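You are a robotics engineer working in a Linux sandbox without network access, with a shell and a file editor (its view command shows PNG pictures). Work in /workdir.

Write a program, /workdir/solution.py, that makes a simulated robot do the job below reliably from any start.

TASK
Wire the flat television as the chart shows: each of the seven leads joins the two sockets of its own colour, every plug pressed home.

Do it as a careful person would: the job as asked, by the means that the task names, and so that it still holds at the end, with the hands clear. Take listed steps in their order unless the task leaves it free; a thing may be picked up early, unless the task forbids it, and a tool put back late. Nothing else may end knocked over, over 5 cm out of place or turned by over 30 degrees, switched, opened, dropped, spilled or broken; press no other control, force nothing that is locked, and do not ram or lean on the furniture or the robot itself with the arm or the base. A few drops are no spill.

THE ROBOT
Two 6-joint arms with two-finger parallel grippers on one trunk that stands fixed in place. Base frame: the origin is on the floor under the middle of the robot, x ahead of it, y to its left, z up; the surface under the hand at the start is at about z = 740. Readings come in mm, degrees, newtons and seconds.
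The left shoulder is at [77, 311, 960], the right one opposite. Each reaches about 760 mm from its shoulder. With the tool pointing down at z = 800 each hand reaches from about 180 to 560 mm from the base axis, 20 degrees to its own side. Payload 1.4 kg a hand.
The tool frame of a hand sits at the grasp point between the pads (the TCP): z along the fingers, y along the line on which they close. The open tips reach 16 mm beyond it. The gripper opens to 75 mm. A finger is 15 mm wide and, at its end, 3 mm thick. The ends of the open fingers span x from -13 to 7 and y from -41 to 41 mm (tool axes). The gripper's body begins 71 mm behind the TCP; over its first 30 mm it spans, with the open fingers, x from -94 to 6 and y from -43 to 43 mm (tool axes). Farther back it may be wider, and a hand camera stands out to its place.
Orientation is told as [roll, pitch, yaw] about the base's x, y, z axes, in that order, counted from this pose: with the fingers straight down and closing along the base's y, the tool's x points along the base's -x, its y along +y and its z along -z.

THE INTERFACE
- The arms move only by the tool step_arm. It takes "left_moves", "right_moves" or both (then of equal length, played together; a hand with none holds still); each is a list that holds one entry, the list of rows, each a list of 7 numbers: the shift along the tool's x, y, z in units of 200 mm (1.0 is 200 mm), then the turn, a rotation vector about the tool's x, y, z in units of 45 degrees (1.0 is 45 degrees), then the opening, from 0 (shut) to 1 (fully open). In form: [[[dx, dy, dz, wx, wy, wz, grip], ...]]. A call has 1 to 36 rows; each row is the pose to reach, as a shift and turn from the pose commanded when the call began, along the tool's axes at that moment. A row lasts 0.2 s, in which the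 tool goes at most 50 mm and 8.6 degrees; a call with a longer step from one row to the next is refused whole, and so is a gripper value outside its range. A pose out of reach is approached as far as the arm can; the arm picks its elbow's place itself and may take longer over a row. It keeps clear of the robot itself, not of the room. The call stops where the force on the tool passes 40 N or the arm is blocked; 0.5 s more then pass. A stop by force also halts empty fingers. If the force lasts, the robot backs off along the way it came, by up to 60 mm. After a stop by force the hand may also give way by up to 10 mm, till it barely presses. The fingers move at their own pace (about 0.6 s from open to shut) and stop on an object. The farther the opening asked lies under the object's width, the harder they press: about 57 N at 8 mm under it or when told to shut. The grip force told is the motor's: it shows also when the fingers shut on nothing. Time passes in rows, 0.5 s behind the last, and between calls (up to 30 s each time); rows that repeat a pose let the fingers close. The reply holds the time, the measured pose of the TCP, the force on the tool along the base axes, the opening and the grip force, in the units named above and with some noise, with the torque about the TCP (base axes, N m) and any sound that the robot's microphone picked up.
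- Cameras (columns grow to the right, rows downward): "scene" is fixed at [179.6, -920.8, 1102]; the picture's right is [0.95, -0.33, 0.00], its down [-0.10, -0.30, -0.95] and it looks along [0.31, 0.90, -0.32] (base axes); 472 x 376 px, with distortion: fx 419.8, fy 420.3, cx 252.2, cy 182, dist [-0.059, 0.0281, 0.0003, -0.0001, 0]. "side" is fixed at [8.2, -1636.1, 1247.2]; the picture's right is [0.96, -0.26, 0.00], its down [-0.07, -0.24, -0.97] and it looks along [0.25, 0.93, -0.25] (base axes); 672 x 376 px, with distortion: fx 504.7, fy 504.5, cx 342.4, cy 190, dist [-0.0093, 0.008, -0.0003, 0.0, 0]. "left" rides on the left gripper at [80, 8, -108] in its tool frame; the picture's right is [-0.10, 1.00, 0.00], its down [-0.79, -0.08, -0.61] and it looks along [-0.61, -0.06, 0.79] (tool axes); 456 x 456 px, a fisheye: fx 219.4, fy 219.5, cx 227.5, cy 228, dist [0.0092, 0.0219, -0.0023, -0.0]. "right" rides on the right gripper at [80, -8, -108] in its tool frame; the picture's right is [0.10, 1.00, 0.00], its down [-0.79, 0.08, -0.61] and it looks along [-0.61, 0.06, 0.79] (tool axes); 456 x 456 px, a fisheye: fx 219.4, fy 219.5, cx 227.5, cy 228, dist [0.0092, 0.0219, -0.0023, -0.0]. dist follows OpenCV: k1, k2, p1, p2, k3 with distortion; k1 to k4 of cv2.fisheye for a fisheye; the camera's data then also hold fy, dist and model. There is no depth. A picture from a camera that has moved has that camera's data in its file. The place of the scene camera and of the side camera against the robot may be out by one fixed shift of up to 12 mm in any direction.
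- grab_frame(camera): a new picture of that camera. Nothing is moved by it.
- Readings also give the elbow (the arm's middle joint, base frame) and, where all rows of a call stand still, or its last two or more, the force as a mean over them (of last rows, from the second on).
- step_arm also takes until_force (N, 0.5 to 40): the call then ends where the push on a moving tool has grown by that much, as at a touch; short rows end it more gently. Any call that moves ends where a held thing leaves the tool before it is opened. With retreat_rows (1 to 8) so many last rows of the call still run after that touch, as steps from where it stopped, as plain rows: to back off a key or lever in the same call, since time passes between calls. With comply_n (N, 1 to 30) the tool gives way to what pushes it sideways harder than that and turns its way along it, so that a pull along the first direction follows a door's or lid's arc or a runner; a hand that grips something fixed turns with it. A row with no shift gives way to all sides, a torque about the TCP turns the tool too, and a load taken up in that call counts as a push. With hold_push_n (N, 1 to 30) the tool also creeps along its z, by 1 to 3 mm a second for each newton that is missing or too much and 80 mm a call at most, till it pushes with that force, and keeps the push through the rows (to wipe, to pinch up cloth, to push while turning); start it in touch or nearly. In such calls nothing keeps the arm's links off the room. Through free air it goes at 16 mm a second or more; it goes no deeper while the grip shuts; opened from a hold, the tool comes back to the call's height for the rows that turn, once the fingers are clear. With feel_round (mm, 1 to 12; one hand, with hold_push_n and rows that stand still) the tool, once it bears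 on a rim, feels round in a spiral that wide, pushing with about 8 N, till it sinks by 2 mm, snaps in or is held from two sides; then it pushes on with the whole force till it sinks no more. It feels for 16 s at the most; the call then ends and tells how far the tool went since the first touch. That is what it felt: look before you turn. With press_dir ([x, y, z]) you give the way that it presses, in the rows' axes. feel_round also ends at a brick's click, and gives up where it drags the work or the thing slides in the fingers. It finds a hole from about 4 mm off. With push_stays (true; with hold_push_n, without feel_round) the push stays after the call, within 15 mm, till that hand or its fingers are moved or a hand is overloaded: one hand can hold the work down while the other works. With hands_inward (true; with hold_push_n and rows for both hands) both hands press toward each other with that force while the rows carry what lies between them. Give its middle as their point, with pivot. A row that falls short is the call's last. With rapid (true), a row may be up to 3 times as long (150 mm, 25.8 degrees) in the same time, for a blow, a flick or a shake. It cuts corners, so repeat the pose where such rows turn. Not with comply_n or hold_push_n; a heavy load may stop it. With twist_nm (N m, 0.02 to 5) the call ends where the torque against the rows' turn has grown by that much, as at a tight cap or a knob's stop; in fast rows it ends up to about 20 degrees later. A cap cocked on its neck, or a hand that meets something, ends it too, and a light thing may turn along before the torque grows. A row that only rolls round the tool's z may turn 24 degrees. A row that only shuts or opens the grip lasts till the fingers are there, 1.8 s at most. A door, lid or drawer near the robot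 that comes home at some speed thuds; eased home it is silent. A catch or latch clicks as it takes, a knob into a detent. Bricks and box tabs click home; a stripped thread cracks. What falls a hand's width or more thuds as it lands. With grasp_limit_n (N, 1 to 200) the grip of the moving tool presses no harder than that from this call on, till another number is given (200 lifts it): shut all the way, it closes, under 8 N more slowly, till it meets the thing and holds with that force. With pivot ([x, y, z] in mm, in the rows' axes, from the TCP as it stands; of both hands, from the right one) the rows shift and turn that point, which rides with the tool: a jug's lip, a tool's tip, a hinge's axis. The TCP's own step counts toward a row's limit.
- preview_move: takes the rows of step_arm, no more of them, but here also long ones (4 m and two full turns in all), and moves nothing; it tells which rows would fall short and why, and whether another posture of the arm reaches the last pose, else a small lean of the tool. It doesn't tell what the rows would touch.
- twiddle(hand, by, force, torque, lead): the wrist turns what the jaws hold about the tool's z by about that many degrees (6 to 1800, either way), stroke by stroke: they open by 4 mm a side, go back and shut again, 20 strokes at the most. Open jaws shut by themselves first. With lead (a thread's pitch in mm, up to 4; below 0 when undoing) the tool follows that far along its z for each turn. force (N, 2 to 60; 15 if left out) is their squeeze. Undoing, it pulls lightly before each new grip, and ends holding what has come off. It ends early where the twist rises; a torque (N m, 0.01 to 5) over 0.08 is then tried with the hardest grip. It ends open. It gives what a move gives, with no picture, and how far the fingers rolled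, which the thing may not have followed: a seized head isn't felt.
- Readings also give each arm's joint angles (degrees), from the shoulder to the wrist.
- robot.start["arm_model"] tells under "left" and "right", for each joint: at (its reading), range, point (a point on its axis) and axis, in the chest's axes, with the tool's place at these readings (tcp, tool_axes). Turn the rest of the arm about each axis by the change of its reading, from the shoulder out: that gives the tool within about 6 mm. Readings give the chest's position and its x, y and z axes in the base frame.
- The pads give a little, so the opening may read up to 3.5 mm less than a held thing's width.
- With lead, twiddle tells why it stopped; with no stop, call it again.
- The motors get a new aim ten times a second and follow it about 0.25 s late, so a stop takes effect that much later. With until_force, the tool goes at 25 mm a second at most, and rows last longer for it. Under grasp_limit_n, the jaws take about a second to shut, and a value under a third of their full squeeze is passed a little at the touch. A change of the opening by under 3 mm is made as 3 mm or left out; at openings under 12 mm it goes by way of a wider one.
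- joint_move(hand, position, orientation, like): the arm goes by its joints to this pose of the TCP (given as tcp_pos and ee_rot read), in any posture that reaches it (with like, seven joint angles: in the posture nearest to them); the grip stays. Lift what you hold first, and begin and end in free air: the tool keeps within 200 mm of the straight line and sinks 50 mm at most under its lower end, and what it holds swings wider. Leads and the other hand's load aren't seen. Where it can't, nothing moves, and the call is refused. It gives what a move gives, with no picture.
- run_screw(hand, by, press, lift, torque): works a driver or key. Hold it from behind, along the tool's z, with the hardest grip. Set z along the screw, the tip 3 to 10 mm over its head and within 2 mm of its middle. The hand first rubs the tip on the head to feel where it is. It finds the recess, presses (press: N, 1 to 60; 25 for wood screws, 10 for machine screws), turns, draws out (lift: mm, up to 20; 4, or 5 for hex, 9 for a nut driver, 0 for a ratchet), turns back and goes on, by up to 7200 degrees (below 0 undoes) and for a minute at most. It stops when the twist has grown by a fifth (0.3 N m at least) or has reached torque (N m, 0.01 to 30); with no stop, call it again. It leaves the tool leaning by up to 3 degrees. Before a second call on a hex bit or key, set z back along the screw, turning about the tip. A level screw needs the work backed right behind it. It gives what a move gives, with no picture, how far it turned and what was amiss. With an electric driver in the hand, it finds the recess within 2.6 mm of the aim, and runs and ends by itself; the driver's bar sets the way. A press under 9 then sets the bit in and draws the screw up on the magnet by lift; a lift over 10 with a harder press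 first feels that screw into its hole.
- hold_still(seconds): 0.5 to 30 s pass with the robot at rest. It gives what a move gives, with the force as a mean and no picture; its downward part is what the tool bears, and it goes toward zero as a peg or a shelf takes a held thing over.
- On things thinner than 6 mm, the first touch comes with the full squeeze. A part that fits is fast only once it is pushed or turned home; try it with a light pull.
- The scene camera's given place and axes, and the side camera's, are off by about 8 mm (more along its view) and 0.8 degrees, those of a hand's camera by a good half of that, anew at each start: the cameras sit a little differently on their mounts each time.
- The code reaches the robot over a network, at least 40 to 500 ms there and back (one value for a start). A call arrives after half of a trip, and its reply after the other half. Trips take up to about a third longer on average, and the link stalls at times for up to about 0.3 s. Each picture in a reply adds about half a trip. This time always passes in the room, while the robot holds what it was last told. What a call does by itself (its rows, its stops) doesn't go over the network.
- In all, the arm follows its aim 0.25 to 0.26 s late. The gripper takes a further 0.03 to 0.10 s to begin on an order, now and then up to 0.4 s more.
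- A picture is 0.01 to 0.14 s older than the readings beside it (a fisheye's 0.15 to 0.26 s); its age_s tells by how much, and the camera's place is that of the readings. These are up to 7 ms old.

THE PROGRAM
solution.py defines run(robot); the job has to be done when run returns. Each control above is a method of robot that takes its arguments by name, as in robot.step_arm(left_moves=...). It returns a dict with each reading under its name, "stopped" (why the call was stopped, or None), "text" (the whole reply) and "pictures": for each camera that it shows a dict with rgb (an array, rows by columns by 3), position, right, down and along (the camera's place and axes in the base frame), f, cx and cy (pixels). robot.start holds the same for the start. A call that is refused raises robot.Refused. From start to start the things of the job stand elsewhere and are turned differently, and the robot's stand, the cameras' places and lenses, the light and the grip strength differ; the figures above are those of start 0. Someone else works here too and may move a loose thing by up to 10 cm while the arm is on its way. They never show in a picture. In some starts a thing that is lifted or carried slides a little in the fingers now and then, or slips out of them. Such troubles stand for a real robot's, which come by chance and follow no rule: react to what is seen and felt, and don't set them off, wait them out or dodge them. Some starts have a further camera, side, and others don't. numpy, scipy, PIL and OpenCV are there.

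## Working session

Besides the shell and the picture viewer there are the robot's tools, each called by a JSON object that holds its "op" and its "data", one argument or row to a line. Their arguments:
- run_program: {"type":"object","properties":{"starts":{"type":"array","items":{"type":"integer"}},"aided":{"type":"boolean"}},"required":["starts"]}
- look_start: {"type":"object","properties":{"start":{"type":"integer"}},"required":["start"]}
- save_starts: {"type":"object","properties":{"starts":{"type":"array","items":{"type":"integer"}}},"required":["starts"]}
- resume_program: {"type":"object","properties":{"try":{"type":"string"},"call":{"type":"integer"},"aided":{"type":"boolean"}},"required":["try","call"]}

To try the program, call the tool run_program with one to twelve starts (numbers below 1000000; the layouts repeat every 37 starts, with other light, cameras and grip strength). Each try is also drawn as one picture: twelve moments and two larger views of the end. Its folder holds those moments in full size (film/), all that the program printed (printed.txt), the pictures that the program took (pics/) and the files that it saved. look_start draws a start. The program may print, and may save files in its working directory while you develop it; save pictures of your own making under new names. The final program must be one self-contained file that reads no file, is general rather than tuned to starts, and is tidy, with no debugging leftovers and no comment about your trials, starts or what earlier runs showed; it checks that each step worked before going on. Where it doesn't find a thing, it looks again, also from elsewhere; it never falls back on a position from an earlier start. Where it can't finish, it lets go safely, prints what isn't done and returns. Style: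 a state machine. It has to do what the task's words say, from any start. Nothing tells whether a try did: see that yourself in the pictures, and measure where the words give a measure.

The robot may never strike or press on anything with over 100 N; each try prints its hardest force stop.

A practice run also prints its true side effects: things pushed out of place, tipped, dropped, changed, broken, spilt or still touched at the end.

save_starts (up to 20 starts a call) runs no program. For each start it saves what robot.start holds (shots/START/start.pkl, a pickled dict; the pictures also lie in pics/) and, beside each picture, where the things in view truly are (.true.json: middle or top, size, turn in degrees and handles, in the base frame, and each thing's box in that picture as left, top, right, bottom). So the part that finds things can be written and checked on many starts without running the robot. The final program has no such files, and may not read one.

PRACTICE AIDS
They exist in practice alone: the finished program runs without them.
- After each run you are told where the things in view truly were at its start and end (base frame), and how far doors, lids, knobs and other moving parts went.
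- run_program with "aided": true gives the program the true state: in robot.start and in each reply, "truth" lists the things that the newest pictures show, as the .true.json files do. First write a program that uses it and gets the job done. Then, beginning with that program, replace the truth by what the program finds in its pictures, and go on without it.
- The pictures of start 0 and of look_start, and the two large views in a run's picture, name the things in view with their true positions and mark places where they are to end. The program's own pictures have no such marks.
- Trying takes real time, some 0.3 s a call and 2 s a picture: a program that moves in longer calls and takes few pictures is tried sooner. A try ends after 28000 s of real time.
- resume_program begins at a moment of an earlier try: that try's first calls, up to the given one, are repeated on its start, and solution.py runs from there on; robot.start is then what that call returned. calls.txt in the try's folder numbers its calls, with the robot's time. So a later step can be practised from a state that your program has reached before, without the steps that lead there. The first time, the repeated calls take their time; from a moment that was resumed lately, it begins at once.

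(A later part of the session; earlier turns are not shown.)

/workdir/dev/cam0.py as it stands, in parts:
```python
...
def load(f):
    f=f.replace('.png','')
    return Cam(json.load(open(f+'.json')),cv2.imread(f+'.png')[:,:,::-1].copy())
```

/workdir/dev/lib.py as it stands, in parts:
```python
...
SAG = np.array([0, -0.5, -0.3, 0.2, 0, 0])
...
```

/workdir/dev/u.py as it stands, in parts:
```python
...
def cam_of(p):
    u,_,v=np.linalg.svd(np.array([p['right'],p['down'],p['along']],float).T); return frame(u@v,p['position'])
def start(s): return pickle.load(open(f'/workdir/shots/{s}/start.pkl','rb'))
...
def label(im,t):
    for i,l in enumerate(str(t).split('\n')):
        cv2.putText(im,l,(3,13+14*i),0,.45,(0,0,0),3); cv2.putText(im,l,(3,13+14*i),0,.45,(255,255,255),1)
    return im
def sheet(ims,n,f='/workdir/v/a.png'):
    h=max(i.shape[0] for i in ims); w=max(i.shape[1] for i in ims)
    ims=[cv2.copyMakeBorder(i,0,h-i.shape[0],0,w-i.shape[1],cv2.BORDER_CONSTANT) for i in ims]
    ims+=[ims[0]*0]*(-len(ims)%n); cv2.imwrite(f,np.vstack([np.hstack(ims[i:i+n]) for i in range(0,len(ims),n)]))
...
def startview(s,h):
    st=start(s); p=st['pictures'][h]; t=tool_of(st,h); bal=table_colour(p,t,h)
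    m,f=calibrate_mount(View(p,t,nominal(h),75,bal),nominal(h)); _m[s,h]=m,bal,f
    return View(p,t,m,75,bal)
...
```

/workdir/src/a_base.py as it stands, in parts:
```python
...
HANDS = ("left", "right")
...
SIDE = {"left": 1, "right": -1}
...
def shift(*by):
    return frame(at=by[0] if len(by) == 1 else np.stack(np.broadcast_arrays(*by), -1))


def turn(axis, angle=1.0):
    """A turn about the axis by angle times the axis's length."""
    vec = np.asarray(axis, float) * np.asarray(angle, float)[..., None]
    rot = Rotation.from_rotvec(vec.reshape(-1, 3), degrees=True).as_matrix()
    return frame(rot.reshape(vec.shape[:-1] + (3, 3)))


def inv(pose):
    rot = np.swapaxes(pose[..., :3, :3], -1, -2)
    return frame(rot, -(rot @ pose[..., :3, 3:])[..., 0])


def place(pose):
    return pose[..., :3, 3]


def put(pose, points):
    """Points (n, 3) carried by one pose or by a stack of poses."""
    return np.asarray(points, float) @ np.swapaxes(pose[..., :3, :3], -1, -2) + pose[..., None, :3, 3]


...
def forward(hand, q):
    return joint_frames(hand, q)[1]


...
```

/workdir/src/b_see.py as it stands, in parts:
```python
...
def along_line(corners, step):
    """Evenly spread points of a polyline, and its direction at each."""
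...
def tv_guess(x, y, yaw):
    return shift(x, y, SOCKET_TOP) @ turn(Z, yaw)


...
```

View /workdir/v/a.png

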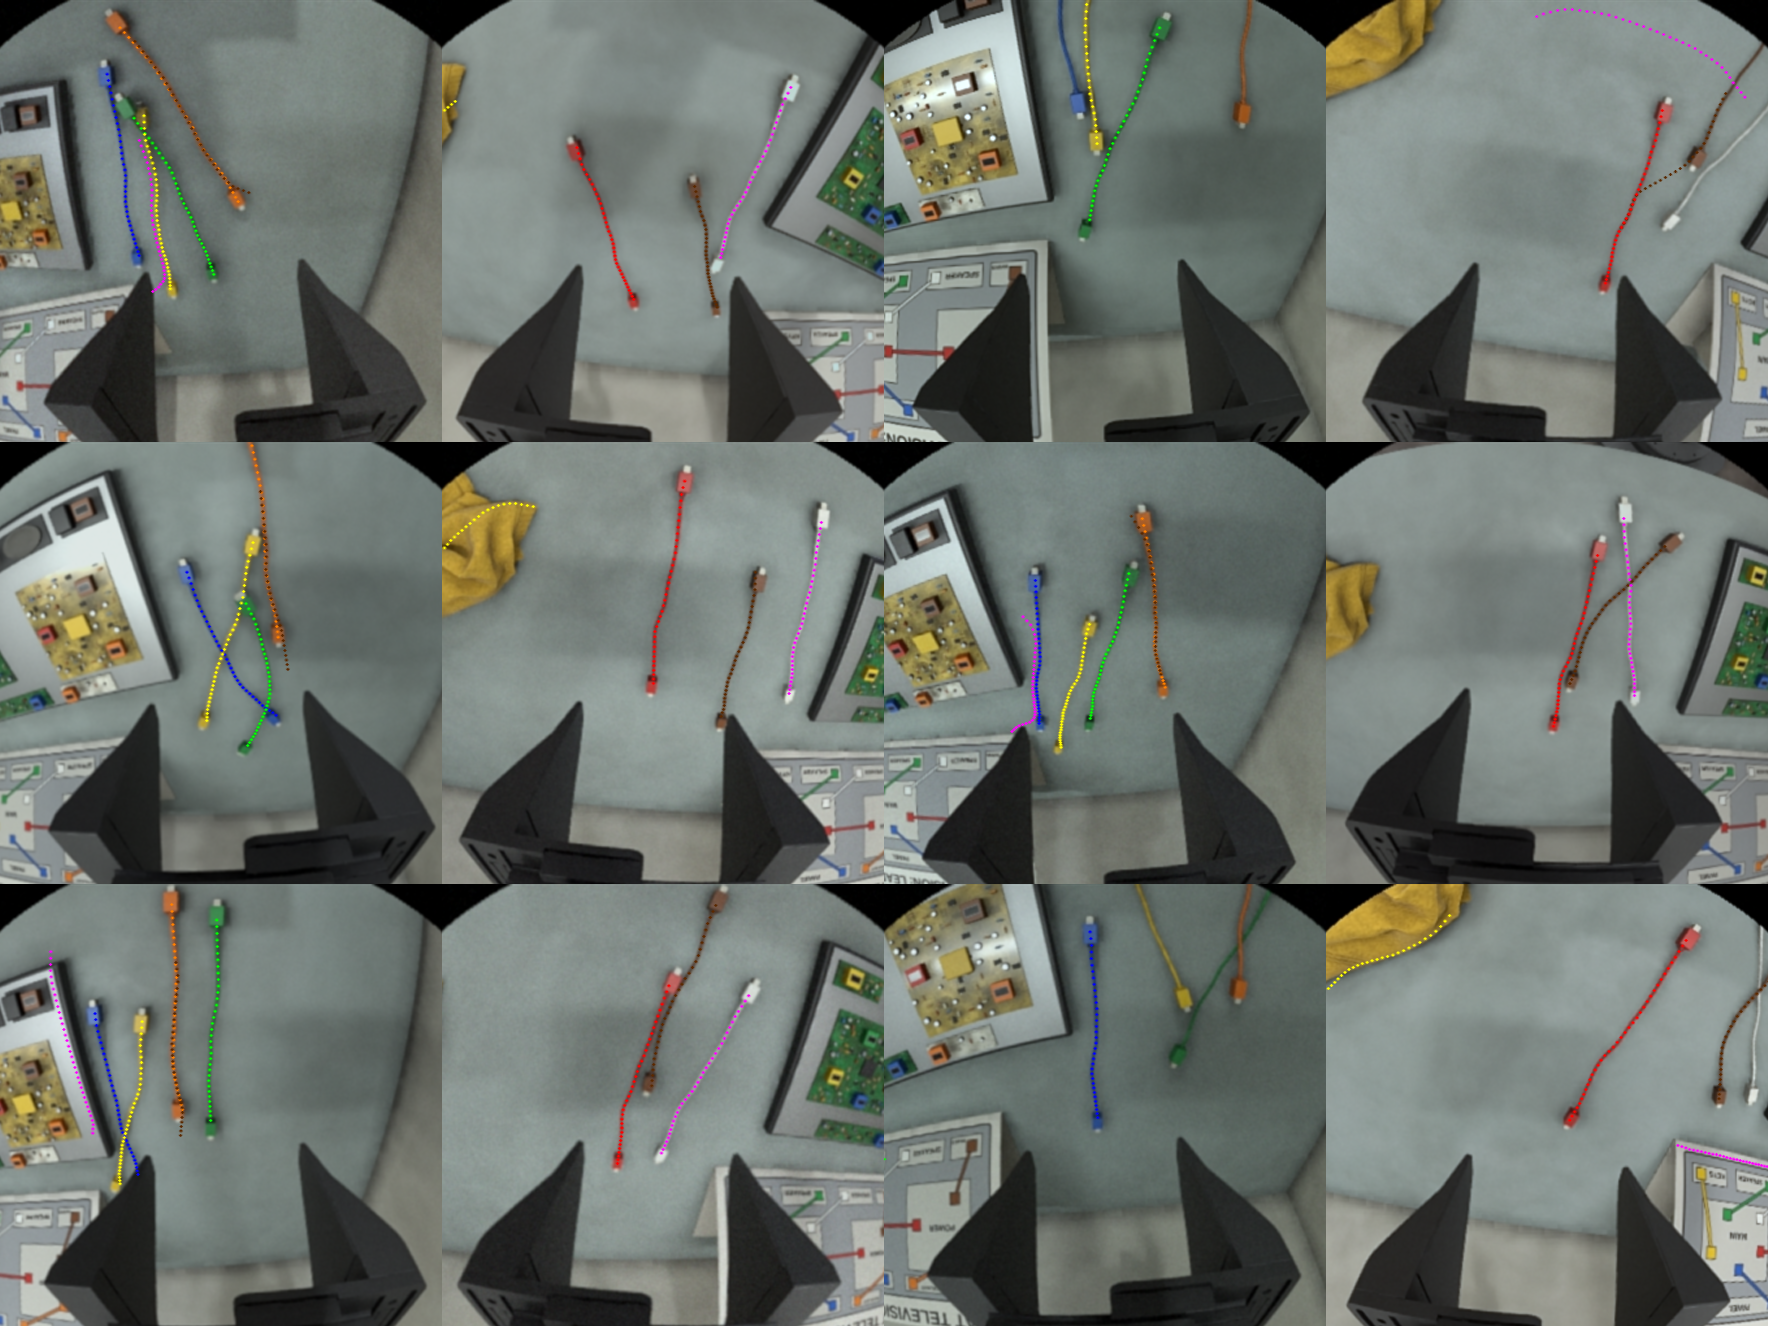

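```bash
cd /workdir/dev; python -c "
from u import *
print(start(15)['arm_model']['left'])"; cat > kf.py <<'E'
from u import *
R=[d for d in pickle.load(open('R3.pkl','rb')) if d['f']>.55]
def fk(h,q,e):
    s=-SIDE[h]; q=q+e[:6]-[0,0,90,0,90,0]
    links=(((60,-300*s,960),s*Z),((20,0,0),Y),((0,0,264),Y),((245,0,60),Y),((74,0,0),-s*Z),((0,0,0),s*X))
    pose=np.eye(4)
    for i,(o,a) in enumerate(links):
        pose=pose@shift(o)
        if i==0: pose=pose@turn(X,e[6])@turn(Y,e[7])@shift(e[14:17]*5)
        if i==1: pose=pose@turn(X,e[17])
        if i==2: pose=pose@turn(Z,e[8])
        if i==3: pose=pose@turn(X,e[9])
        if i==4: pose=pose@turn(X,e[10])
        pose=pose@turn(a,q[...,i])
    return pose@shift(166.3,0,-44)@turn(Y,90)@turn(np.r_[e[11:13],0])@shift(0,0,5*e[13])
names={'none':[],'bx':[6],'by':[7],'roll3':[8],'fx':[9],'wx':[10],'toolxy':[11,12],'tz':[13],'base':[14,15,16],'sx':[17],'all':list(range(6,18))}
for name,idx in names.items():
  out=[];P=[]
  for s in (0,3,12,15,17,18):
    D={h:[d for d in R if d['s']==s and d['h']==h] for h in HANDS}
    Q={h:np.array([d['q'] for d in D[h]]) for h in HANDS}; S={h:np.array([inv(d['tv'])@forward(h,d['q']) for d in D[h]]) for h in HANDS}
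    n=6+len(idx)
    def err(x):
        o=[]
        for i,h in enumerate(HANDS):
            e=np.zeros(18); e[list(range(6))+idx]=x[3+n*i:3+n*i+n]
            E=inv(tv_guess(*x[:3])@S[h])@fk(h,Q[h],e); o.append(np.c_[place(E),Rotation.from_matrix(E[:,:3,:3]).as_rotvec(degrees=True)])
        return np.vstack(o)
    tv=D['left'][0]['tv']
    x=least_squares(lambda x:np.r_[(err(x)/np.repeat([1.2,.3],3)).ravel(),x[3:]/2],np.r_[place(tv)[:2],0,np.zeros(2*n)],loss='soft_l1').x
    e=err(x); out+=[np.sqrt((e[:,:3]**2).mean()),np.sqrt((e[:,3:]**2).mean())]; P.append(x)
  print(name,np.array(out))
  if name in('roll3',): print(np.array(P))
E
python kf.py
```

```text
{'at': [-37.07, 5.45, 0.0, 89.9, 84.28, 90.29, -36.64], 'range': [[-148.0, 173.0], [-88.0, 118.0], [0.0, 0.0], [2.0, 175.0], [-88.0, 88.0], [2.0, 178.0], [-118.0, 118.0]], 'point': [[60.0, 300.0, -40.9], [76.0, 312.0, 0.0], [76.0, 312.0, 0.0], [96.0, 327.2, 262.8], [295.1, 477.6, 299.7], [327.0, 501.7, 225.9], [295.5, 478.1, 190.4]], 'axis': [[0.0, 0.0, -1.0], [-0.6028, 0.7979, 0.0], [0.0, 0.0, 0.0], [-0.6028, 0.7979, 0.0], [-0.6028, 0.7979, 0.0], [0.7979, 0.6028, 0.0063], [-0.002, -0.0079, 1.0]], 'slides': [False, False, False, False, False, False, False], 'tcp': [251.8, 478.9, 59.3], 'tool_axes': [[-1.0, -0.0075, -0.0021], [-0.0075, 0.9999, 0.0079], [0.002, 0.0079, -1.0]]}
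none [1.08 0.19 1.23 0.21 2.02 0.73 1.82 0.58 1.08 0.2  2.11 0.6 ]
bx [0.99 0.19 0.99 0.22 1.59 0.68 1.47 0.51 0.96 0.21 1.63 0.59]
by [0.94 0.2  0.93 0.2  1.62 0.71 1.51 0.57 0.95 0.2  1.54 0.59]
roll3 [1.06 0.19 1.21 0.21 1.94 0.71 1.63 0.57 1.08 0.2  1.97 0.59]
[[426.58  -8.13  -9.59  -0.34   0.57  -0.09   2.2    0.07   1.06   0.39   0.7    0.01   0.16   0.95   1.56  -2.24   0.11]
 [382.59 104.81  -2.94   1.95  -0.38   0.24  -1.34   0.64  -0.02   0.44   0.16   0.61  -0.4    1.79   4.48  -2.33   0.31]
 [447.79  73.95   6.87   0.87  -0.1    0.82   1.98  -1.78   1.03   1.69  -0.07  -0.84   1.69   1.04  -1.68  -1.38  -0.96]
 [482.79  29.03  -1.37   4.29  -0.06  -0.55  -4.9   -0.75   0.57   1.58  -3.52   0.63  -0.14   3.6   -1.8    1.83  -1.28]
 [438.23  12.07  -2.22   0.5    0.05   0.43   3.11   2.53   0.39   0.16  -1.61   0.49  -0.03   3.21  -3.04   0.95   0.21]
 [360.45 126.29   2.31   2.7   -0.65   0.33  -2.71   0.08   1.06   1.96  -0.22   0.17   0.34  -1.02   2.35  -2.43  -0.35]]
fx [1.02 0.2  1.19 0.21 1.94 0.71 1.79 0.56 1.09 0.19 1.97 0.6 ]
wx [1.04 0.19 1.23 0.2  2.01 0.73 1.84 0.56 1.09 0.18 1.97 0.61]
toolxy [1.08 0.18 1.23 0.17 2.05 0.74 1.78 0.55 1.12 0.15 2.06 0.6 ]
tz [1.07 0.2  1.25 0.21 1.85 0.73 1.58 0.59 1.08 0.2  1.9  0.6 ]
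base [0.98 0.2  1.06 0.21 1.93 0.73 1.74 0.58 1.1  0.18 2.1  0.6 ]
sx [1.03 0.2  1.11 0.22 1.97 0.69 1.62 0.54 1.05 0.2  1.96 0.57]
all [0.73 0.15 0.66 0.13 1.32 0.63 1.27 0.44 0.83 0.11 1.25 0.49]
```

```bash
cd /workdir/dev; cat > kf2.py <<'E'
from u import *
R=[d for d in pickle.load(open('R3.pkl','rb')) if d['f']>.55]
src=open('kf.py').read(); exec(src[src.index('def fk'):src.index('names=')])
for name,idx in {'none':[],'base':[14,15,16],'tilt':[6,7]}.items():
  print(name)
  for s in (0,3,12,15,17,18):
    D={h:[d for d in R if d['s']==s and d['h']==h] for h in HANDS}
    Q={h:np.array([d['q'] for d in D[h]]) for h in HANDS}; S={h:np.array([inv(d['tv'])@forward(h,d['q']) for d in D[h]]) for h in HANDS}
    L={h:np.array([d['aim']-SAG-d['q'] for d in D[h]]) for h in HANDS}
    n=12+len(idx)
    def err(x):
        o=[]
        for i,h in enumerate(HANDS):
            e=np.zeros(18); p=x[3+n*i:3+n*i+n]; e[list(range(6))+idx]=p[6:]
            E=inv(tv_guess(*x[:3])@S[h])@fk(h,Q[h]-p[:6]*np.tanh(L[h]/.15),e); o.append(np.c_[place(E),Rotation.from_matrix(E[:,:3,:3]).as_rotvec(degrees=True)])
        return np.vstack(o)
    tv=D['left'][0]['tv']
    x=least_squares(lambda x:np.r_[(err(x)/np.repeat([1.2,.3],3)).ravel(),x[3:]/2],np.r_[place(tv)[:2],0,np.zeros(2*n)],loss='soft_l1').x
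    e=err(x); print(s,np.array([np.sqrt((e[:,:3]**2).mean()),np.sqrt((e[:,3:]**2).mean())]),x[:3]); print(x[3:].reshape(2,-1))
    if s==12 and name=='none': print(np.c_[e[:10],L['left']][:10] if len(L['left'])==10 else np.c_[e[:len(L['left'])],L['left']])
  if name=='none': pass
E
python kf2.py | head -55
```

```text
none
0 [0.79 0.17] [426.97  -8.57  -9.72]
[[ 0.12  0.06  0.04  0.1   0.12 -0.15 -0.5   0.83 -0.53  2.46  0.29  0.96]
 [ 0.17  0.02  0.05 -0.06  0.01 -0.09  0.7   0.03  0.13  0.98  1.53 -2.16]]
3 [0.77 0.16] [384.09 104.76  -3.02]
[[ 0.21  0.   -0.03  0.14  0.2   0.03  1.49 -0.06 -0.26 -1.15  0.77 -0.13]
 [ 0.28  0.21  0.   -0.18  0.09  0.02  0.38  0.84 -0.62  1.75  4.28 -2.31]]
12 [1.36 0.54] [449.93  76.43   7.25]
[[ 0.07  0.01 -0.12  0.59  0.38  0.85 -0.62 -0.04  0.62  1.79 -0.8   1.21]
 [ 0.29  0.12 -0.04  0.57  0.21  0.33 -0.65  0.22  0.05  2.09 -1.21 -1.78]]
[[ 0.88  2.07  0.08 -0.41  0.23  0.17 -0.15  1.05  0.8  -0.15  0.85  0.9 ]
 [-1.8   0.73 -2.67  0.07 -0.7   0.22 -0.32 -1.19  0.85 -1.15 -0.61 -0.98]
 [-0.04 -0.01  0.2   0.27 -0.12 -0.02 -0.34 -0.86  1.07  0.47  0.38  1.06]
 [-1.63 -2.06 -1.49  0.17 -0.23  0.03  0.12  1.2  -1.16 -0.84 -0.82 -1.05]
 [-0.94  0.62  1.59 -0.17 -0.61  0.76 -0.13  1.1   1.53 -2.07 -1.08  0.65]
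 [ 0.87 -0.49  1.51 -0.17  0.05 -0.15 -0.04 -1.1   1.11  0.4  -1.09 -0.85]
 [-0.96 -0.27 -0.76  0.15 -0.31 -0.09  0.1  -0.98  1.17 -1.77  0.89  1.2 ]
 [ 2.13  0.25  0.93  0.07  0.29  0.02 -0.32 -0.54  1.07  0.37 -1.05 -0.77]
 [ 2.06  0.05  0.01 -0.56  0.46 -0.16  0.19 -0.68  1.24 -1.64  0.63  0.93]
 [ 1.05  0.33  1.99 -0.07  0.12 -0.06 -0.29  1.68 -0.83  0.6  -0.82 -0.56]
 [-2.29 -0.27  0.19 -0.46  3.32 -0.34  0.33 -1.22  1.13 -1.35  1.14  0.9 ]]
15 [1.1  0.23] [486.18  31.2   -1.21]
[[ 0.11 -0.15 -0.16  0.56  0.53  0.82  2.84  0.31 -1.23 -4.91  0.03  0.45]
 [ 0.35 -0.07 -0.31  0.17  0.14  0.09 -4.37  1.72 -1.91  4.42 -1.02  1.68]]
17 [0.79 0.17] [438.79  11.84  -2.32]
[[ 0.12  0.1   0.08  0.15  0.16  0.    0.41  0.21  0.14  3.22  2.57  0.29]
 [ 0.15  0.06  0.05  0.14  0.05 -0.13 -1.51  0.57 -0.12  3.21 -3.16  1.05]]
18 [1.48 0.28] [360.82 126.61   2.4 ]
[[ 0.14  0.   -0.06  0.62  0.44  0.95  1.09 -0.63  0.11 -2.92  0.75  1.27]
 [ 0.32  0.02 -0.18  0.38  0.33  0.29 -0.34  0.53 -0.13 -0.69  2.48 -2.47]]
base
0 [0.75 0.17] [427.27 -10.24  -9.99]
[[ 0.11  0.06  0.04  0.1   0.13 -0.16 -0.34  0.75 -0.47  2.51  0.27  0.86  0.31 -0.19 -0.06]
 [ 0.15  0.04  0.07 -0.05  0.02 -0.1   0.31  0.21  0.32  0.66  1.5  -2.28 -0.31  0.19  0.41]]
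3 [0.72 0.16] [383.73 105.51  -2.73]
[[ 0.2  -0.   -0.02  0.15  0.2   0.02  1.08 -0.06 -0.16 -1.22  0.75 -0.23 -0.28 -0.36  0.09]
 [ 0.25  0.16 -0.   -0.12  0.09  0.01  0.37  0.46 -0.36  1.98  4.16 -2.57  0.28  0.36 -0.25]]
12 [1.25 0.55] [450.47  77.13   7.14]
[[ 0.08  0.05 -0.1   0.6   0.39  0.86 -0.39  0.47  0.61  1.26 -0.79  1.32  0.04  0.55  0.71]
 [ 0.27  0.14 -0.03  0.5   0.18  0.38 -0.31  0.73 -0.36  1.71 -1.13 -1.32 -0.04 -0.55  0.38]]
15 [1.07 0.23] [485.69  43.51   0.46]
[[ 0.11 -0.12 -0.13  0.56  0.52  0.82  1.21  0.52 -1.01 -5.31  0.05  0.49 -1.64  0.04  0.47]
 [ 0.36 -0.02 -0.3   0.14  0.13  0.09 -2.74  2.23 -2.01  4.05 -1.03  1.62  1.64 -0.04  0.63]]
17 [0.78 0.15] [438.19  15.2   -1.86]
[[ 0.13  0.1   0.07  0.13  0.16  0.01  0.16  0.19  0.12  3.18  2.6   0.48 -0.44  0.41 -0.04]
 [ 0.19  0.06  0.05  0.13  0.03 -0.12 -0.79  0.81 -0.17  2.94 -3.11  1.29  0.44 -0.41  0.28]]
18 [1.42 0.28] [360.61 129.03   2.82]
[[ 0.13  0.   -0.06  0.62  0.44  0.94  0.56 -0.69  0.09 -2.82  0.74  1.17 -0.31 -0.12 -0.06]
 [ 0.29  0.1  -0.12  0.43  0.36  0.29 -0.09  1.26  0.19 -1.6   2.43 -2.65  0.31  0.12  1.33]]
tilt
0 [0.53 0.15] [426.63  -8.28  -9.65]
[[ 0.16  0.12  0.08  0.02  0.15 -0.18 -0.59  0.92 -0.16  2.25 -0.5   1.16  0.62 -0.65]
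 [ 0.16  0.01  0.05 -0.08  0.01 -0.09  0.73  0.47  0.17  0.94  1.36 -2.15  0.06 -0.48]]
3 [0.53 0.13] [384.23 104.44  -3.01]
[[ 0.2   0.02 -0.03  0.13  0.22  0.02  1.48  0.59 -0.28 -1.2   0.55 -0.05  0.04 -0.66]
```

```bash
cd /workdir; for r in 014 015; do echo == $r; sed -n '/^def run/,$p' runs/${r}_start2/solution.py | cut -c1-260; tail -n 32 runs/${r}_start2/printed.txt | cut -c1-230; done
```

```text
== 014
def run(robot):
    b=Bot(robot); h='right'; b.grip[h]=0
    S=np.array([437.5,-29.8,779]); beta=55.5; ax=np.array([np.sin(np.radians(beta)),0,np.cos(np.radians(beta))])
    def tip():
        t=b.plug('red',b.pose(h)[0]); return np.array(t['centre'])+13.5*b.pose(h)[1]@ax-S
    def ty():
        t=b.plug('red',b.pose(h)[0]); return t['yaw'],t['tilt']
    def go(Q,**k):
        c=b.qc[h]; n=int(np.ceil(abs(Q[0]-c).max()/3.5)); Q=[c+(Q[0]-c)*k/n for k in range(1,n)]+list(Q)
        return b.play(h,[fk(h,q) for q in Q],tag=None,learn=False,**k)
    def dq(F):
        r=b.pose(h)[1]@(np.array([-3,0,10])+13.5*ax)/1000
        return np.degrees(fk(h,b.q(h),True).T@np.r_[F,np.cross(r,F)]/K)
    def ramp(qc,n,hold=2):
        c=b.qc[h].copy(); n=max(n,int(np.ceil(abs(qc-c).max()/3.5))); return go([c+(qc-c)*k/n for k in range(1,n+1)]+[qc]*hold)
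    s=np.array([1,1,1,-1,1,1.]); A=np.array([1.5,3.5,3,3.5,3,2.5]); c=s*np.array([.4,.5,.5,.5,.8,.5])
    def approach(p,R):
        qd=ik(h,p,R); qc=qd+c
        go([qc-s*A]*2+[qc-s*A*k for k in (.5,.3,.15)]+[qc]*3); return b.q(h)-qd
    Rn=b.pose(h)[1]
    b.move(h,b.pose(h)[0]+[0,0,15],Rn,tag=None)
    first=True
    for dx,dy,ty_,yaw,straight in [(-2,-3,6,0,0),(-2,-3,6,0,1),(-2,-3,6,4,1),(-2,-3,6,-4,1),(-2,-3,6,8,1),(-2,-3,6,-8,1),(-4,-5,6,0,1),(0,0,6,0,1)]:
        R=Rz(yaw)@Ry(ty_)@Rn
        for k in range(1+2*first):
            p,Rm=b.pose(h); off=Rm.T@(tip()+S-p)
            e=approach(S+[dx,dy,7]-R@off,R); c=c-e*(1 if first and k==0 else .5)
        first=False
        p,Rm=b.pose(h); off=Rm.T@(tip()+S-p)
        approach(S+[dx,dy,1]-R@off,R); t0=tip(); mid=c-s*np.array([.4,1.1,.8,.8,.8,.6])
        print((dx,dy,ty_,yaw,straight),'at',t0,ty())
        for i,(F,n) in enumerate((([0,2,-5],2),([6,4,-6],3),([4,11,-11],4),([1,5,-15],3),([0,2,-22],3),([0,2,-28],3),([0,2,-35],3))):
            q0=b.q(h); p,Rm=b.pose(h)
            if i>=3:
                R1=Rz(yaw)@Rx(-5)@Rn if straight else R
                if i==3: tp=p+Rm@off-[2.5,0,0]
                q0=ik(h,tp-R1@off,R1)
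            r=ramp(q0+mid+dq(F),n); print('    ',F,tip(),b.pose(h)[0]+b.pose(h)[1]@off-S,r[h+'_force'],ty(),'SNAP' if 'snap' in r['text'] else '','STOP' if r['stopped'] else '')
            if 'snap' in r['text'] or r['stopped'] or abs(tip()[:2]).max()>8: break
        r=ramp(b.q(h)+mid,3)
        for f in (5,10,15,20,25,30,35):
            if tip()[2]>-2 or abs(tip()[:2]).max()>8: break
            r=ramp(b.q(h)+mid+dq([0,0,f]),3)
        if f>5: print('    out at',f-5,tip(),ty(),[l for l in r['text'].split('\n') if 'heard' in l])
        b.move(h,b.pose(h)[0]-tip()+[0,0,25],Rn,tag=None)
     [0, 2, -5] [-1.3 -4.5  0.7] [-1.9 -4.   0.3] [-1.6, -1.7, 4.4] (-4.0, 9)  
     [6, 4, -6] [ 0.9 -3.5 -0.3] [ 4.1 -5.6  0.1] [-5.9, -3.2, 5.4] (-4.0, 9)  
     [4, 11, -11] [1.  0.7 0.6] [1.1 2.5 0.3] [-4.9, -8.2, 8.4] (-3.0, 8)  
     [1, 5, -15] [-0.   0.3 -0.2] [-0.1 -0.1 -2.1] [0.8, -4.9, 15.4] (-4.0, 11)  
     [0, 2, -22] [-0.2  0.2 -0.2] [-3.3 -2.1 -4.7] [-0.5, -3.3, 20.5] (-4.0, 11)  
     [0, 2, -28] [-0.3 -0.9 -0.2] [-6.5 -3.8 -9. ] [2.4, -2.5, 25.4] (-4.0, 11)  
     [0, 2, -35] [-0.4 -1.  -1.2] [ -7.9  -5.  -12.9] [-1.3, -2.6, 31.6] (-4.0, 11)  
(-2, -3, 6, 8, 1) at [-3.  -3.8  0.7] (9.0, 9)
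     [0, 2, -5] [-3.  -3.8  0.7] [-2.9 -3.9  1. ] [-1.5, -2.2, 4.3] (8.0, 9)  
     [6, 4, -6] [ 2.4 -2.8 -0.4] [ 4.7 -4.1  0.8] [-6.3, -3.7, 5.2] (9.0, 9)  
     [4, 11, -11] [22.1 19.9 -6.5] [23.1 19.6 -5. ] [-3.7, -0.4, 1.3] (11.0, 5)  
(-2, -3, 6, -8, 1) at [-1.4 -3.3  1.7] (-8.0, 9)
     [0, 2, -5] [-1.4 -4.4 -0.3] [-1.8 -4.5 -0.6] [-1.2, -0.8, 3.4] (-8.0, 9)  
     [6, 4, -6] [ 0.9 -4.5 -0.3] [ 3.8 -6.3 -0.4] [-8.8, -3.7, 3.3] (-8.0, 9)  
     [4, 11, -11] [ 1.   0.6 -0.4] [ 0.8  1.6 -0.6] [-3.0, -7.7, 7.5] (-7.0, 8)  
     [1, 5, -15] [0.7 0.3 0.8] [-0.2  0.  -1.7] [2.5, -3.0, 14.6] (-8.0, 11)  
     [0, 2, -22] [ 0.5  0.2 -0.2] [-5.  -3.1 -6.2] [1.7, -2.6, 21.2] (-8.0, 11)  
     [0, 2, -28] [-0.6  0.1 -0.2] [ -6.9  -4.2 -10. ] [-0.5, -3.6, 25.2] (-8.0, 11)  
     [0, 2, -35] [-0.6  0.  -0.2] [ -8.4  -5.1 -13. ] [-1.1, -3.0, 30.2] (-8.0, 11)  
(-4, -5, 6, 0, 1) at [-3.2 -4.5  1.7] (1.0, 9)
     [0, 2, -5] [-4.1 -5.6  0.7] [-3.6 -5.4 -0. ] [-2.1, -1.1, 4.3] (1.0, 9)  
     [6, 4, -6] [ 2.3 -5.6  0.6] [ 4.5 -6.2 -0.2] [-7.1, -3.4, 4.3] (1.0, 8)  
     [4, 11, -11] [15.7 13.8 -3.5] [16.6 14.6 -3. ] [-3.9, -2.1, 2.4] (3.0, 5)  
(0, 0, 6, 0, 1) at [ 0.9 -0.5  2.7] (0.0, 9)
     [0, 2, -5] [ 0.9 -1.6  0.7] [ 0.2 -0.9  0.9] [0.7, -0.4, 3.1] (0.0, 9)  
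     [6, 4, -6] [ 1.1  0.3 -0.3] [ 3.7 -1.8  0.2] [-7.5, -3.3, 3.1] (0.0, 9)  
     [4, 11, -11] [ 1.1  0.3 -0.3] [1.  2.8 0.1] [-3.1, -8.1, 10.3] (1.0, 9)  
     [1, 5, -15] [ 0.2 -1.  -3.2] [ 0.1 -0.4 -4. ] [2.6, -4.2, 14.2] (0.0, 12)  
     [0, 2, -22] [ 0.1 -1.1 -4.2] [-2.6 -2.5 -7.3] [0.7, -1.7, 18.2] (0.0, 12)  
     [0, 2, -28] [-0.  -1.2 -4.2] [ -5.7  -4.4 -10.8] [-2.2, -1.3, 24.9] (0.0, 12)  
     [0, 2, -35] [-0.1 -1.2 -4.1] [ -8.   -5.1 -15.5] [2.8, -1.7, 29.6] (0.0, 12)  
    out at 20 [38.7 42.2 73.7] (3.0, 9) []
== 015
def run(robot):
    b=Bot(robot); h='right'; b.grip[h]=0
    S=np.array([437.5,-29.8,779]); beta=55.5; ax=np.array([np.sin(np.radians(beta)),0,np.cos(np.radians(beta))])
    def tip():
        t=b.plug('red',b.pose(h)[0]); return np.array(t['centre'])+13.5*b.pose(h)[1]@ax-S
    def ty():
        t=b.plug('red',b.pose(h)[0]); return t['yaw'],t['tilt']
    def go(Q,**k):
        c=b.qc[h]; n=int(np.ceil(abs(Q[0]-c).max()/3.5)); Q=[c+(Q[0]-c)*k/n for k in range(1,n)]+list(Q)
        return b.play(h,[fk(h,q) for q in Q],tag=None,learn=False,**k)
    def dq(F):
        r=b.pose(h)[1]@(np.array([-3,0,10])+13.5*ax)/1000
        return np.degrees(fk(h,b.q(h),True).T@np.r_[F,np.cross(r,F)]/K)
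    def ramp(qc,n,hold=2):
        c=b.qc[h].copy(); n=max(n,int(np.ceil(abs(qc-c).max()/3.5))); return go([c+(qc-c)*k/n for k in range(1,n+1)]+[qc]*hold)
    s=np.array([1,1,1,-1,1,1.]); A=np.array([1.5,3.5,3,3.5,3,2.5]); c=s*np.array([.4,.5,.5,.5,.8,.5])
    def approach(p,R):
        qd=ik(h,p,R); qc=qd+c
        go([qc-s*A]*2+[qc-s*A*k for k in (.5,.3,.15)]+[qc]*3); return b.q(h)-qd
    Rn=b.pose(h)[1]
    b.move(h,b.pose(h)[0]+[0,0,15],Rn,tag=None)
    first=True
    for dx,dy,lean,yaw in [(-2,-3,11,0),(-2,-3,11,4),(-2,-3,11,-4),(-4,-5,11,0),(-1,-1,11,0),(-2,-3,11,8),(-2,-3,8,0),(-2,-3,15,0)]:
        R=Rz(yaw)@Rx(5.5-lean)@Rn
        for k in range(1+2*first):
            p,Rm=b.pose(h); off=Rm.T@(tip()+S-p)
            e=approach(S+[dx,dy,7]-R@off,R); c=c-e*(1 if first and k==0 else .5)
        first=False
        p,Rm=b.pose(h); off=Rm.T@(tip()+S-p)
        approach(S+[dx,dy,2]-R@off,R); t0=tip(); mid=c-s*np.array([.4,1.1,.8,.8,.8,.6])
        print((dx,dy,lean,yaw),'at',t0,ty())
        R1=Rz(yaw)@Rx(5)@Rn
        for i,(F,n) in enumerate((([0,2,-5],2),([4,3,-6],4),([1,10,-11],5),([0,6,-13],5),([0,3,-20],3),([0,2,-27],3),([0,2,-35],3))):
            q0=b.q(h); p,Rm=b.pose(h)
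            if i>=3: q0=ik(h,p+Rm@off-R1@off,R1)
            r=ramp(q0+mid+dq(F),n); print('    ',F,tip(),b.pose(h)[0]+b.pose(h)[1]@off-S,r[h+'_force'],ty(),'SNAP' if 'snap' in r['text'] else '','STOP' if r['stopped'] else '')
            if 'snap' in r['text'] or r['stopped'] or abs(tip()[:2]).max()>8: break
        r=ramp(b.q(h)+mid,3)
        for f in (5,15,20,25,30,35):
            if tip()[2]>-2 or abs(tip()[:2]).max()>8: break
            r=ramp(b.q(h)+mid+dq([0,0,f]),3)
        if f>5: print('    out',f,tip(),ty(),[l for l in r['text'].split('\n') if 'heard' in l])
        b.move(h,b.pose(h)[0]-tip()+[0,0,25],Rn,tag=None)
(-4, -5, 11, 0) at [-2.7 -4.8  2.8] (1.0, 11)
     [0, 2, -5] [-4.8 -4.9  0.8] [-5.9 -5.1  1.3] [0.2, -1.8, 4.1] (1.0, 12)  
     [4, 3, -6] [13.3 -2.9  2.8] [13.3 -3.7  3.6] [-2.0, -1.8, 1.2] (1.0, 12)  
(-1, -1, 11, 0) at [-0.8 -0.9  0.8] (1.0, 12)
     [0, 2, -5] [ 0.3 -0.9  0.8] [-0.1 -1.   1.1] [0.0, -0.5, 2.6] (1.0, 11)  
     [4, 3, -6] [ 0.4 -0.9  0.8] [ 2.  -1.9  1.1] [-3.0, -1.5, 3.3] (1.0, 12)  
     [1, 10, -11] [ 0.4  0.2 -0.2] [-0.6  2.1  0.2] [-3.4, -8.7, 8.6] (1.0, 11)  
     [0, 6, -13] [ 0.2  0.4 -0.5] [-1.4  0.8 -2.1] [0.5, -6.2, 12.4] (1.0, 2)  
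     [0, 3, -20] [ 0.1 -0.8 -6.5] [ -3.1  -2.8 -10.9] [-1.2, -3.0, 17.9] (1.0, 2) SNAP 
    out 25 [21.6 23.5 41.7] (3.0, 8) ['heard: pop']
(-2, -3, 11, 8) at [-6.8 -7.1  0.8] (8.0, 13)
     [0, 2, -5] [-6.8 -7.2  0.8] [-7.2 -7.8  0.7] [-0.2, -1.6, 4.6] (8.0, 13)  
     [4, 3, -6] [-6.7 -7.2  0.8] [-5.1 -8.5  0.6] [-1.6, -2.0, 6.2] (8.0, 13)  
     [1, 10, -11] [-3.4  1.1  0.8] [-4.1  2.1  0.5] [-2.6, -7.0, 9.2] (9.0, 12)  
     [0, 6, -13] [-2.7  1.4  0.5] [-5.   1.4 -2. ] [1.7, -5.4, 11.9] (8.0, 2)  
     [0, 3, -20] [-2.8  1.3  0.5] [-7.7 -2.3 -5.9] [2.8, -1.3, 18.8] (8.0, 1)  
     [0, 2, -27] [-3.6  1.3  0.5] [-9.4 -4.6 -9.4] [1.9, 0.5, 26.6] (9.0, 1)  
     [0, 2, -35] [-3.7  0.2  0.5] [-10.2  -6.9 -14.1] [4.2, 1.0, 32.3] (9.0, 1)  
(-2, -3, 8, 0) at [-5.  -5.3  0.7] (0.0, 9)
     [0, 2, -5] [-5.  -5.4  0.7] [-5.6 -5.3  0.7] [-2.3, -3.6, 5.0] (0.0, 9)  
     [4, 3, -6] [ 1.5 -6.5 -0.3] [ 2.  -7.   0.1] [-5.8, -2.6, 3.6] (1.0, 10)  
     [1, 10, -11] [ 0.6 -0.4 -1.3] [-0.5  1.5 -1.8] [-0.6, -7.4, 9.4] (1.0, 9)  
     [0, 6, -13] [ 0.4  0.3 -2.5] [-1.5  0.6 -3.8] [1.0, -5.3, 11.7] (1.0, 2)  
     [0, 3, -20] [ 0.3 -0.8 -6.5] [ -2.8  -2.8 -11.2] [2.5, -0.2, 17.8] (1.0, 2) SNAP 
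    out 30 [ 48.2  54.7 125.6] (6.0, 23) ['heard: pop']
(-2, -3, 15, 0) at [-4.9 -4.8  1. ] (0.0, 16)
     [0, 2, -5] [-5.  -4.8  1. ] [-4.7 -4.1  1. ] [0.7, -2.1, 4.3] (0.0, 16)  
     [4, 3, -6] [ 1.5 -3.9  1. ] [ 3.2 -3.6  0.7] [-5.0, -3.6, 3.9] (1.0, 16)  
     [1, 10, -11] [ 0.5  0.3 -0. ] [ 0.3  3.  -0.2] [-1.8, -7.2, 9.4] (1.0, 15)  
     [0, 6, -13] [ 0.3  0.5 -1.5] [-0.9  1.5 -2.8] [1.5, -5.6, 12.6] (1.0, 1)  
     [0, 3, -20] [ 0.3 -0.7 -6.5] [ -2.4  -2.6 -11.1] [1.8, 0.4, 14.6] (0.0, 1) SNAP 
    out 25 [29.4 30.7 58.8] (4.0, 12) ['heard: pop']
```

```bash
cd /workdir/dev; cat > t.py <<'E'
from u import *
ims=[]
B=np.array([(150,-380,919),(150,380,919),(-100,380,919),(-100,-380,919),(150,-380,919),(150,-380,850),(150,380,850),(150,380,919)],float)
for s,c in ((2,'scene'),(2,'side'),(3,'scene'),(5,'scene'),(7,'scene'),(9,'scene')):
    p=start(s)['pictures'].get(c)
    if p is None: continue
    l=put(inv(cam_of(p)),along_line(B,15)[0]); l=l[l[:,2]>50]; uv=l[:,:2]/l[:,2:]*p['f']+[p['cx'],p['cy']]; im=p['rgb'][:,:,::-1].copy()
    im=np.clip((im/255.)**.6*255,0,255).astype(np.uint8)
    for u in uv: cv2.circle(im,(int(u[0]),int(u[1])),1,(255,0,255),-1)
    ims.append(label(im,s))
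sheet(ims,3)
E
python t.py
```

```text
(no output)
```

View /workdir/v/a.png

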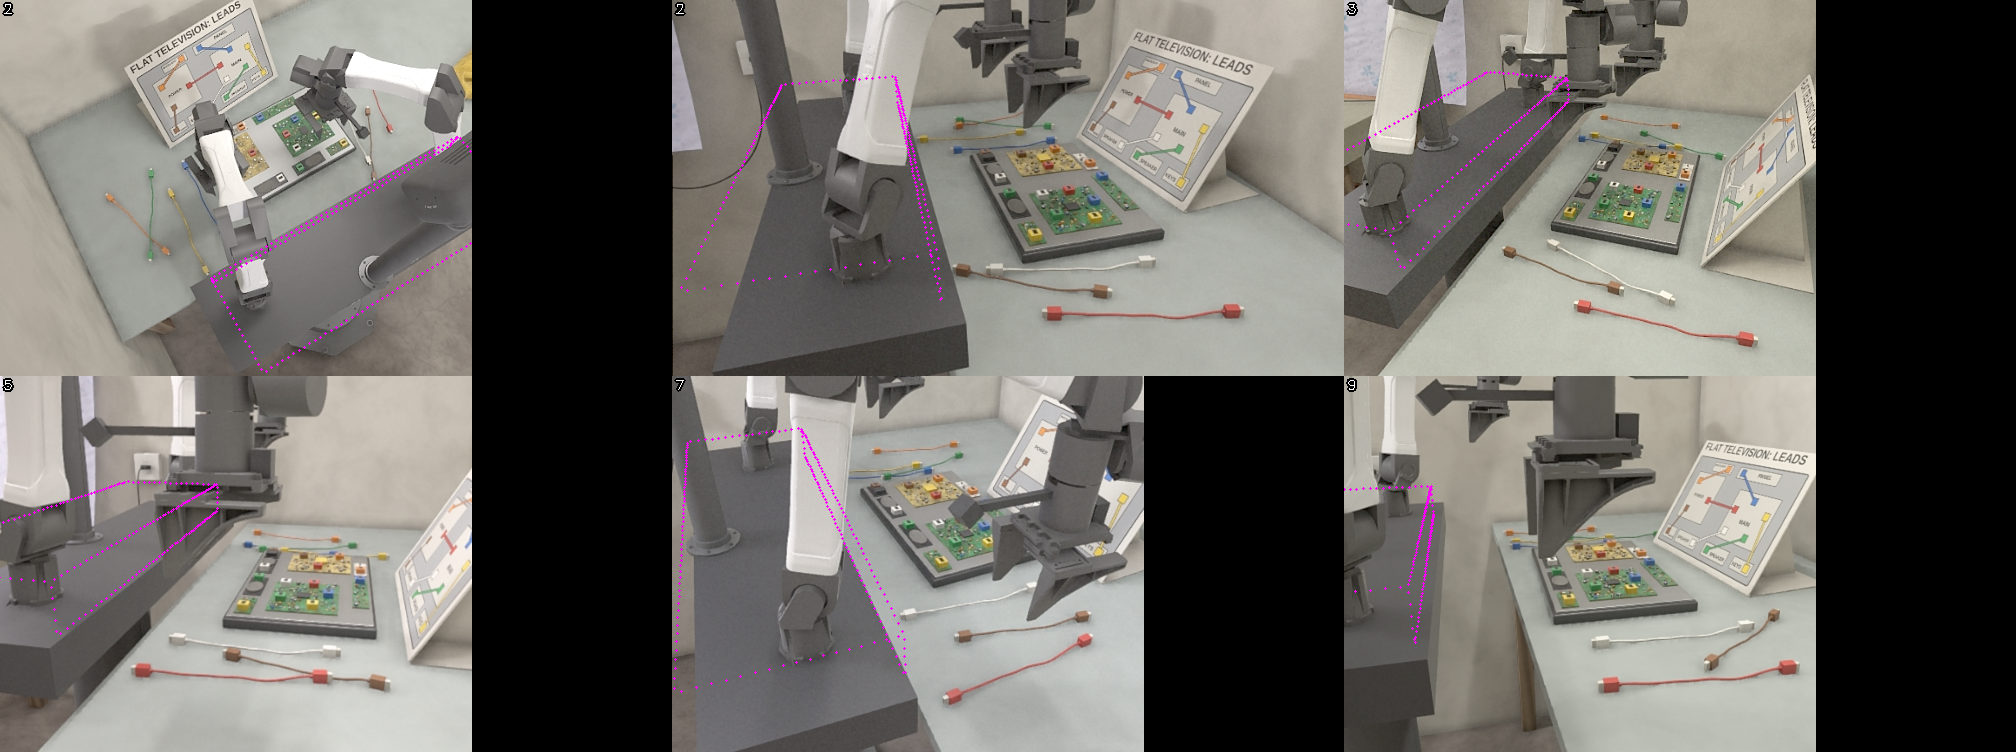

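```bash
cd /workdir/dev; cat > t.py <<'E'
from u import *
def tri(obs):
    def res(x):
        r=[]
        for s,c,uv in obs:
            p=start(s)['pictures'][c]; l=put(inv(cam_of(p)),[x])[0]
            r+=list(cv2.projectPoints(l[None],np.zeros(3),np.zeros(3),np.array([[p['f'],0,p['cx']],[0,p['fy'],p['cy']],[0,0,1]]),np.array(p['dist']))[0].ravel()-uv)
        return r
    s=least_squares(res,[150,-450,880.]); print(s.x,s.fun)
tri([(2,'side',(295,322)),(3,'scene',(54,292)),(5,'scene',(56,295)),(7,'scene',(245,324)),(9,'scene',(86,286))])
tri([(2,'side',(297,366)),(3,'scene',(54,327)),(5,'scene',(56,320)),(7,'scene',(245,354))])
print([start(s)['chest position'] for s in range(20)]); print([np.round(start(s)['chest axes'][0],2) for s in range(0,20,3)])
p=start(2)['pictures']['scene']; r=cam_of(p)[:3,:3]@[(190-p['cx'])/p['f'],(286-p['cy'])/p['f'],1]; print(p['position']+r*(877-p['position'][2])/r[2])
for uv in ((374,270),(445,190)):
    r=cam_of(p)[:3,:3]@[(uv[0]-p['cx'])/p['f'],(uv[1]-p['cy'])/p['f'],1]; print(p['position']+r*(877-p['position'][2])/r[2],p['position'])
E
python t.py
```

```text
[ 164.31 -410.35  835.74] [ -7.65   6.16   3.07   0.94   1.63 -11.23   7.72  -1.54  -0.06   5.63]
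[ 161.87 -423.59  791.67] [-7.84  0.03  3.01 -5.44 -1.94  3.53  9.56  0.05]
[[0.0, 0.0, 959.8], [0.1, 0.1, 960.0], [0.0, -0.1, 960.1], [-0.0, 0.1, 959.9], [-0.0, -0.1, 960.2], [0.0, -0.0, 959.8], [0.0, -0.0, 960.1], [-0.0, 0.0, 960.1], [-0.0, -0.1, 960.1], [-0.0, 0.0, 960.1], [-0.0, 0.0, 959.9], [-0.2, -0.2, 960.0], [-0.0, 0.0, 960.0], [-0.1, 0.1, 959.9], [-0.1, -0.0, 960.0], [0.4, 0.0, 960.0], [0.1, 0.0, 959.9], [-0.0, 0.0, 960.1], [0.0, 0.0, 959.9], [0.2, -0.2, 960.0]]
[array([1., 0., 0.]), array([1., 0., 0.]), array([1., 0., 0.]), array([1., 0., 0.]), array([1., 0., 0.]), array([1., 0., 0.]), array([1., 0., 0.])]
[167.7  435.85 877.  ]
[-31.99  11.84 877.  ] [ -59.3  386.4 2155.3]
[  49.15 -276.07  877.  ] [ -59.3  386.4 2155.3]
```

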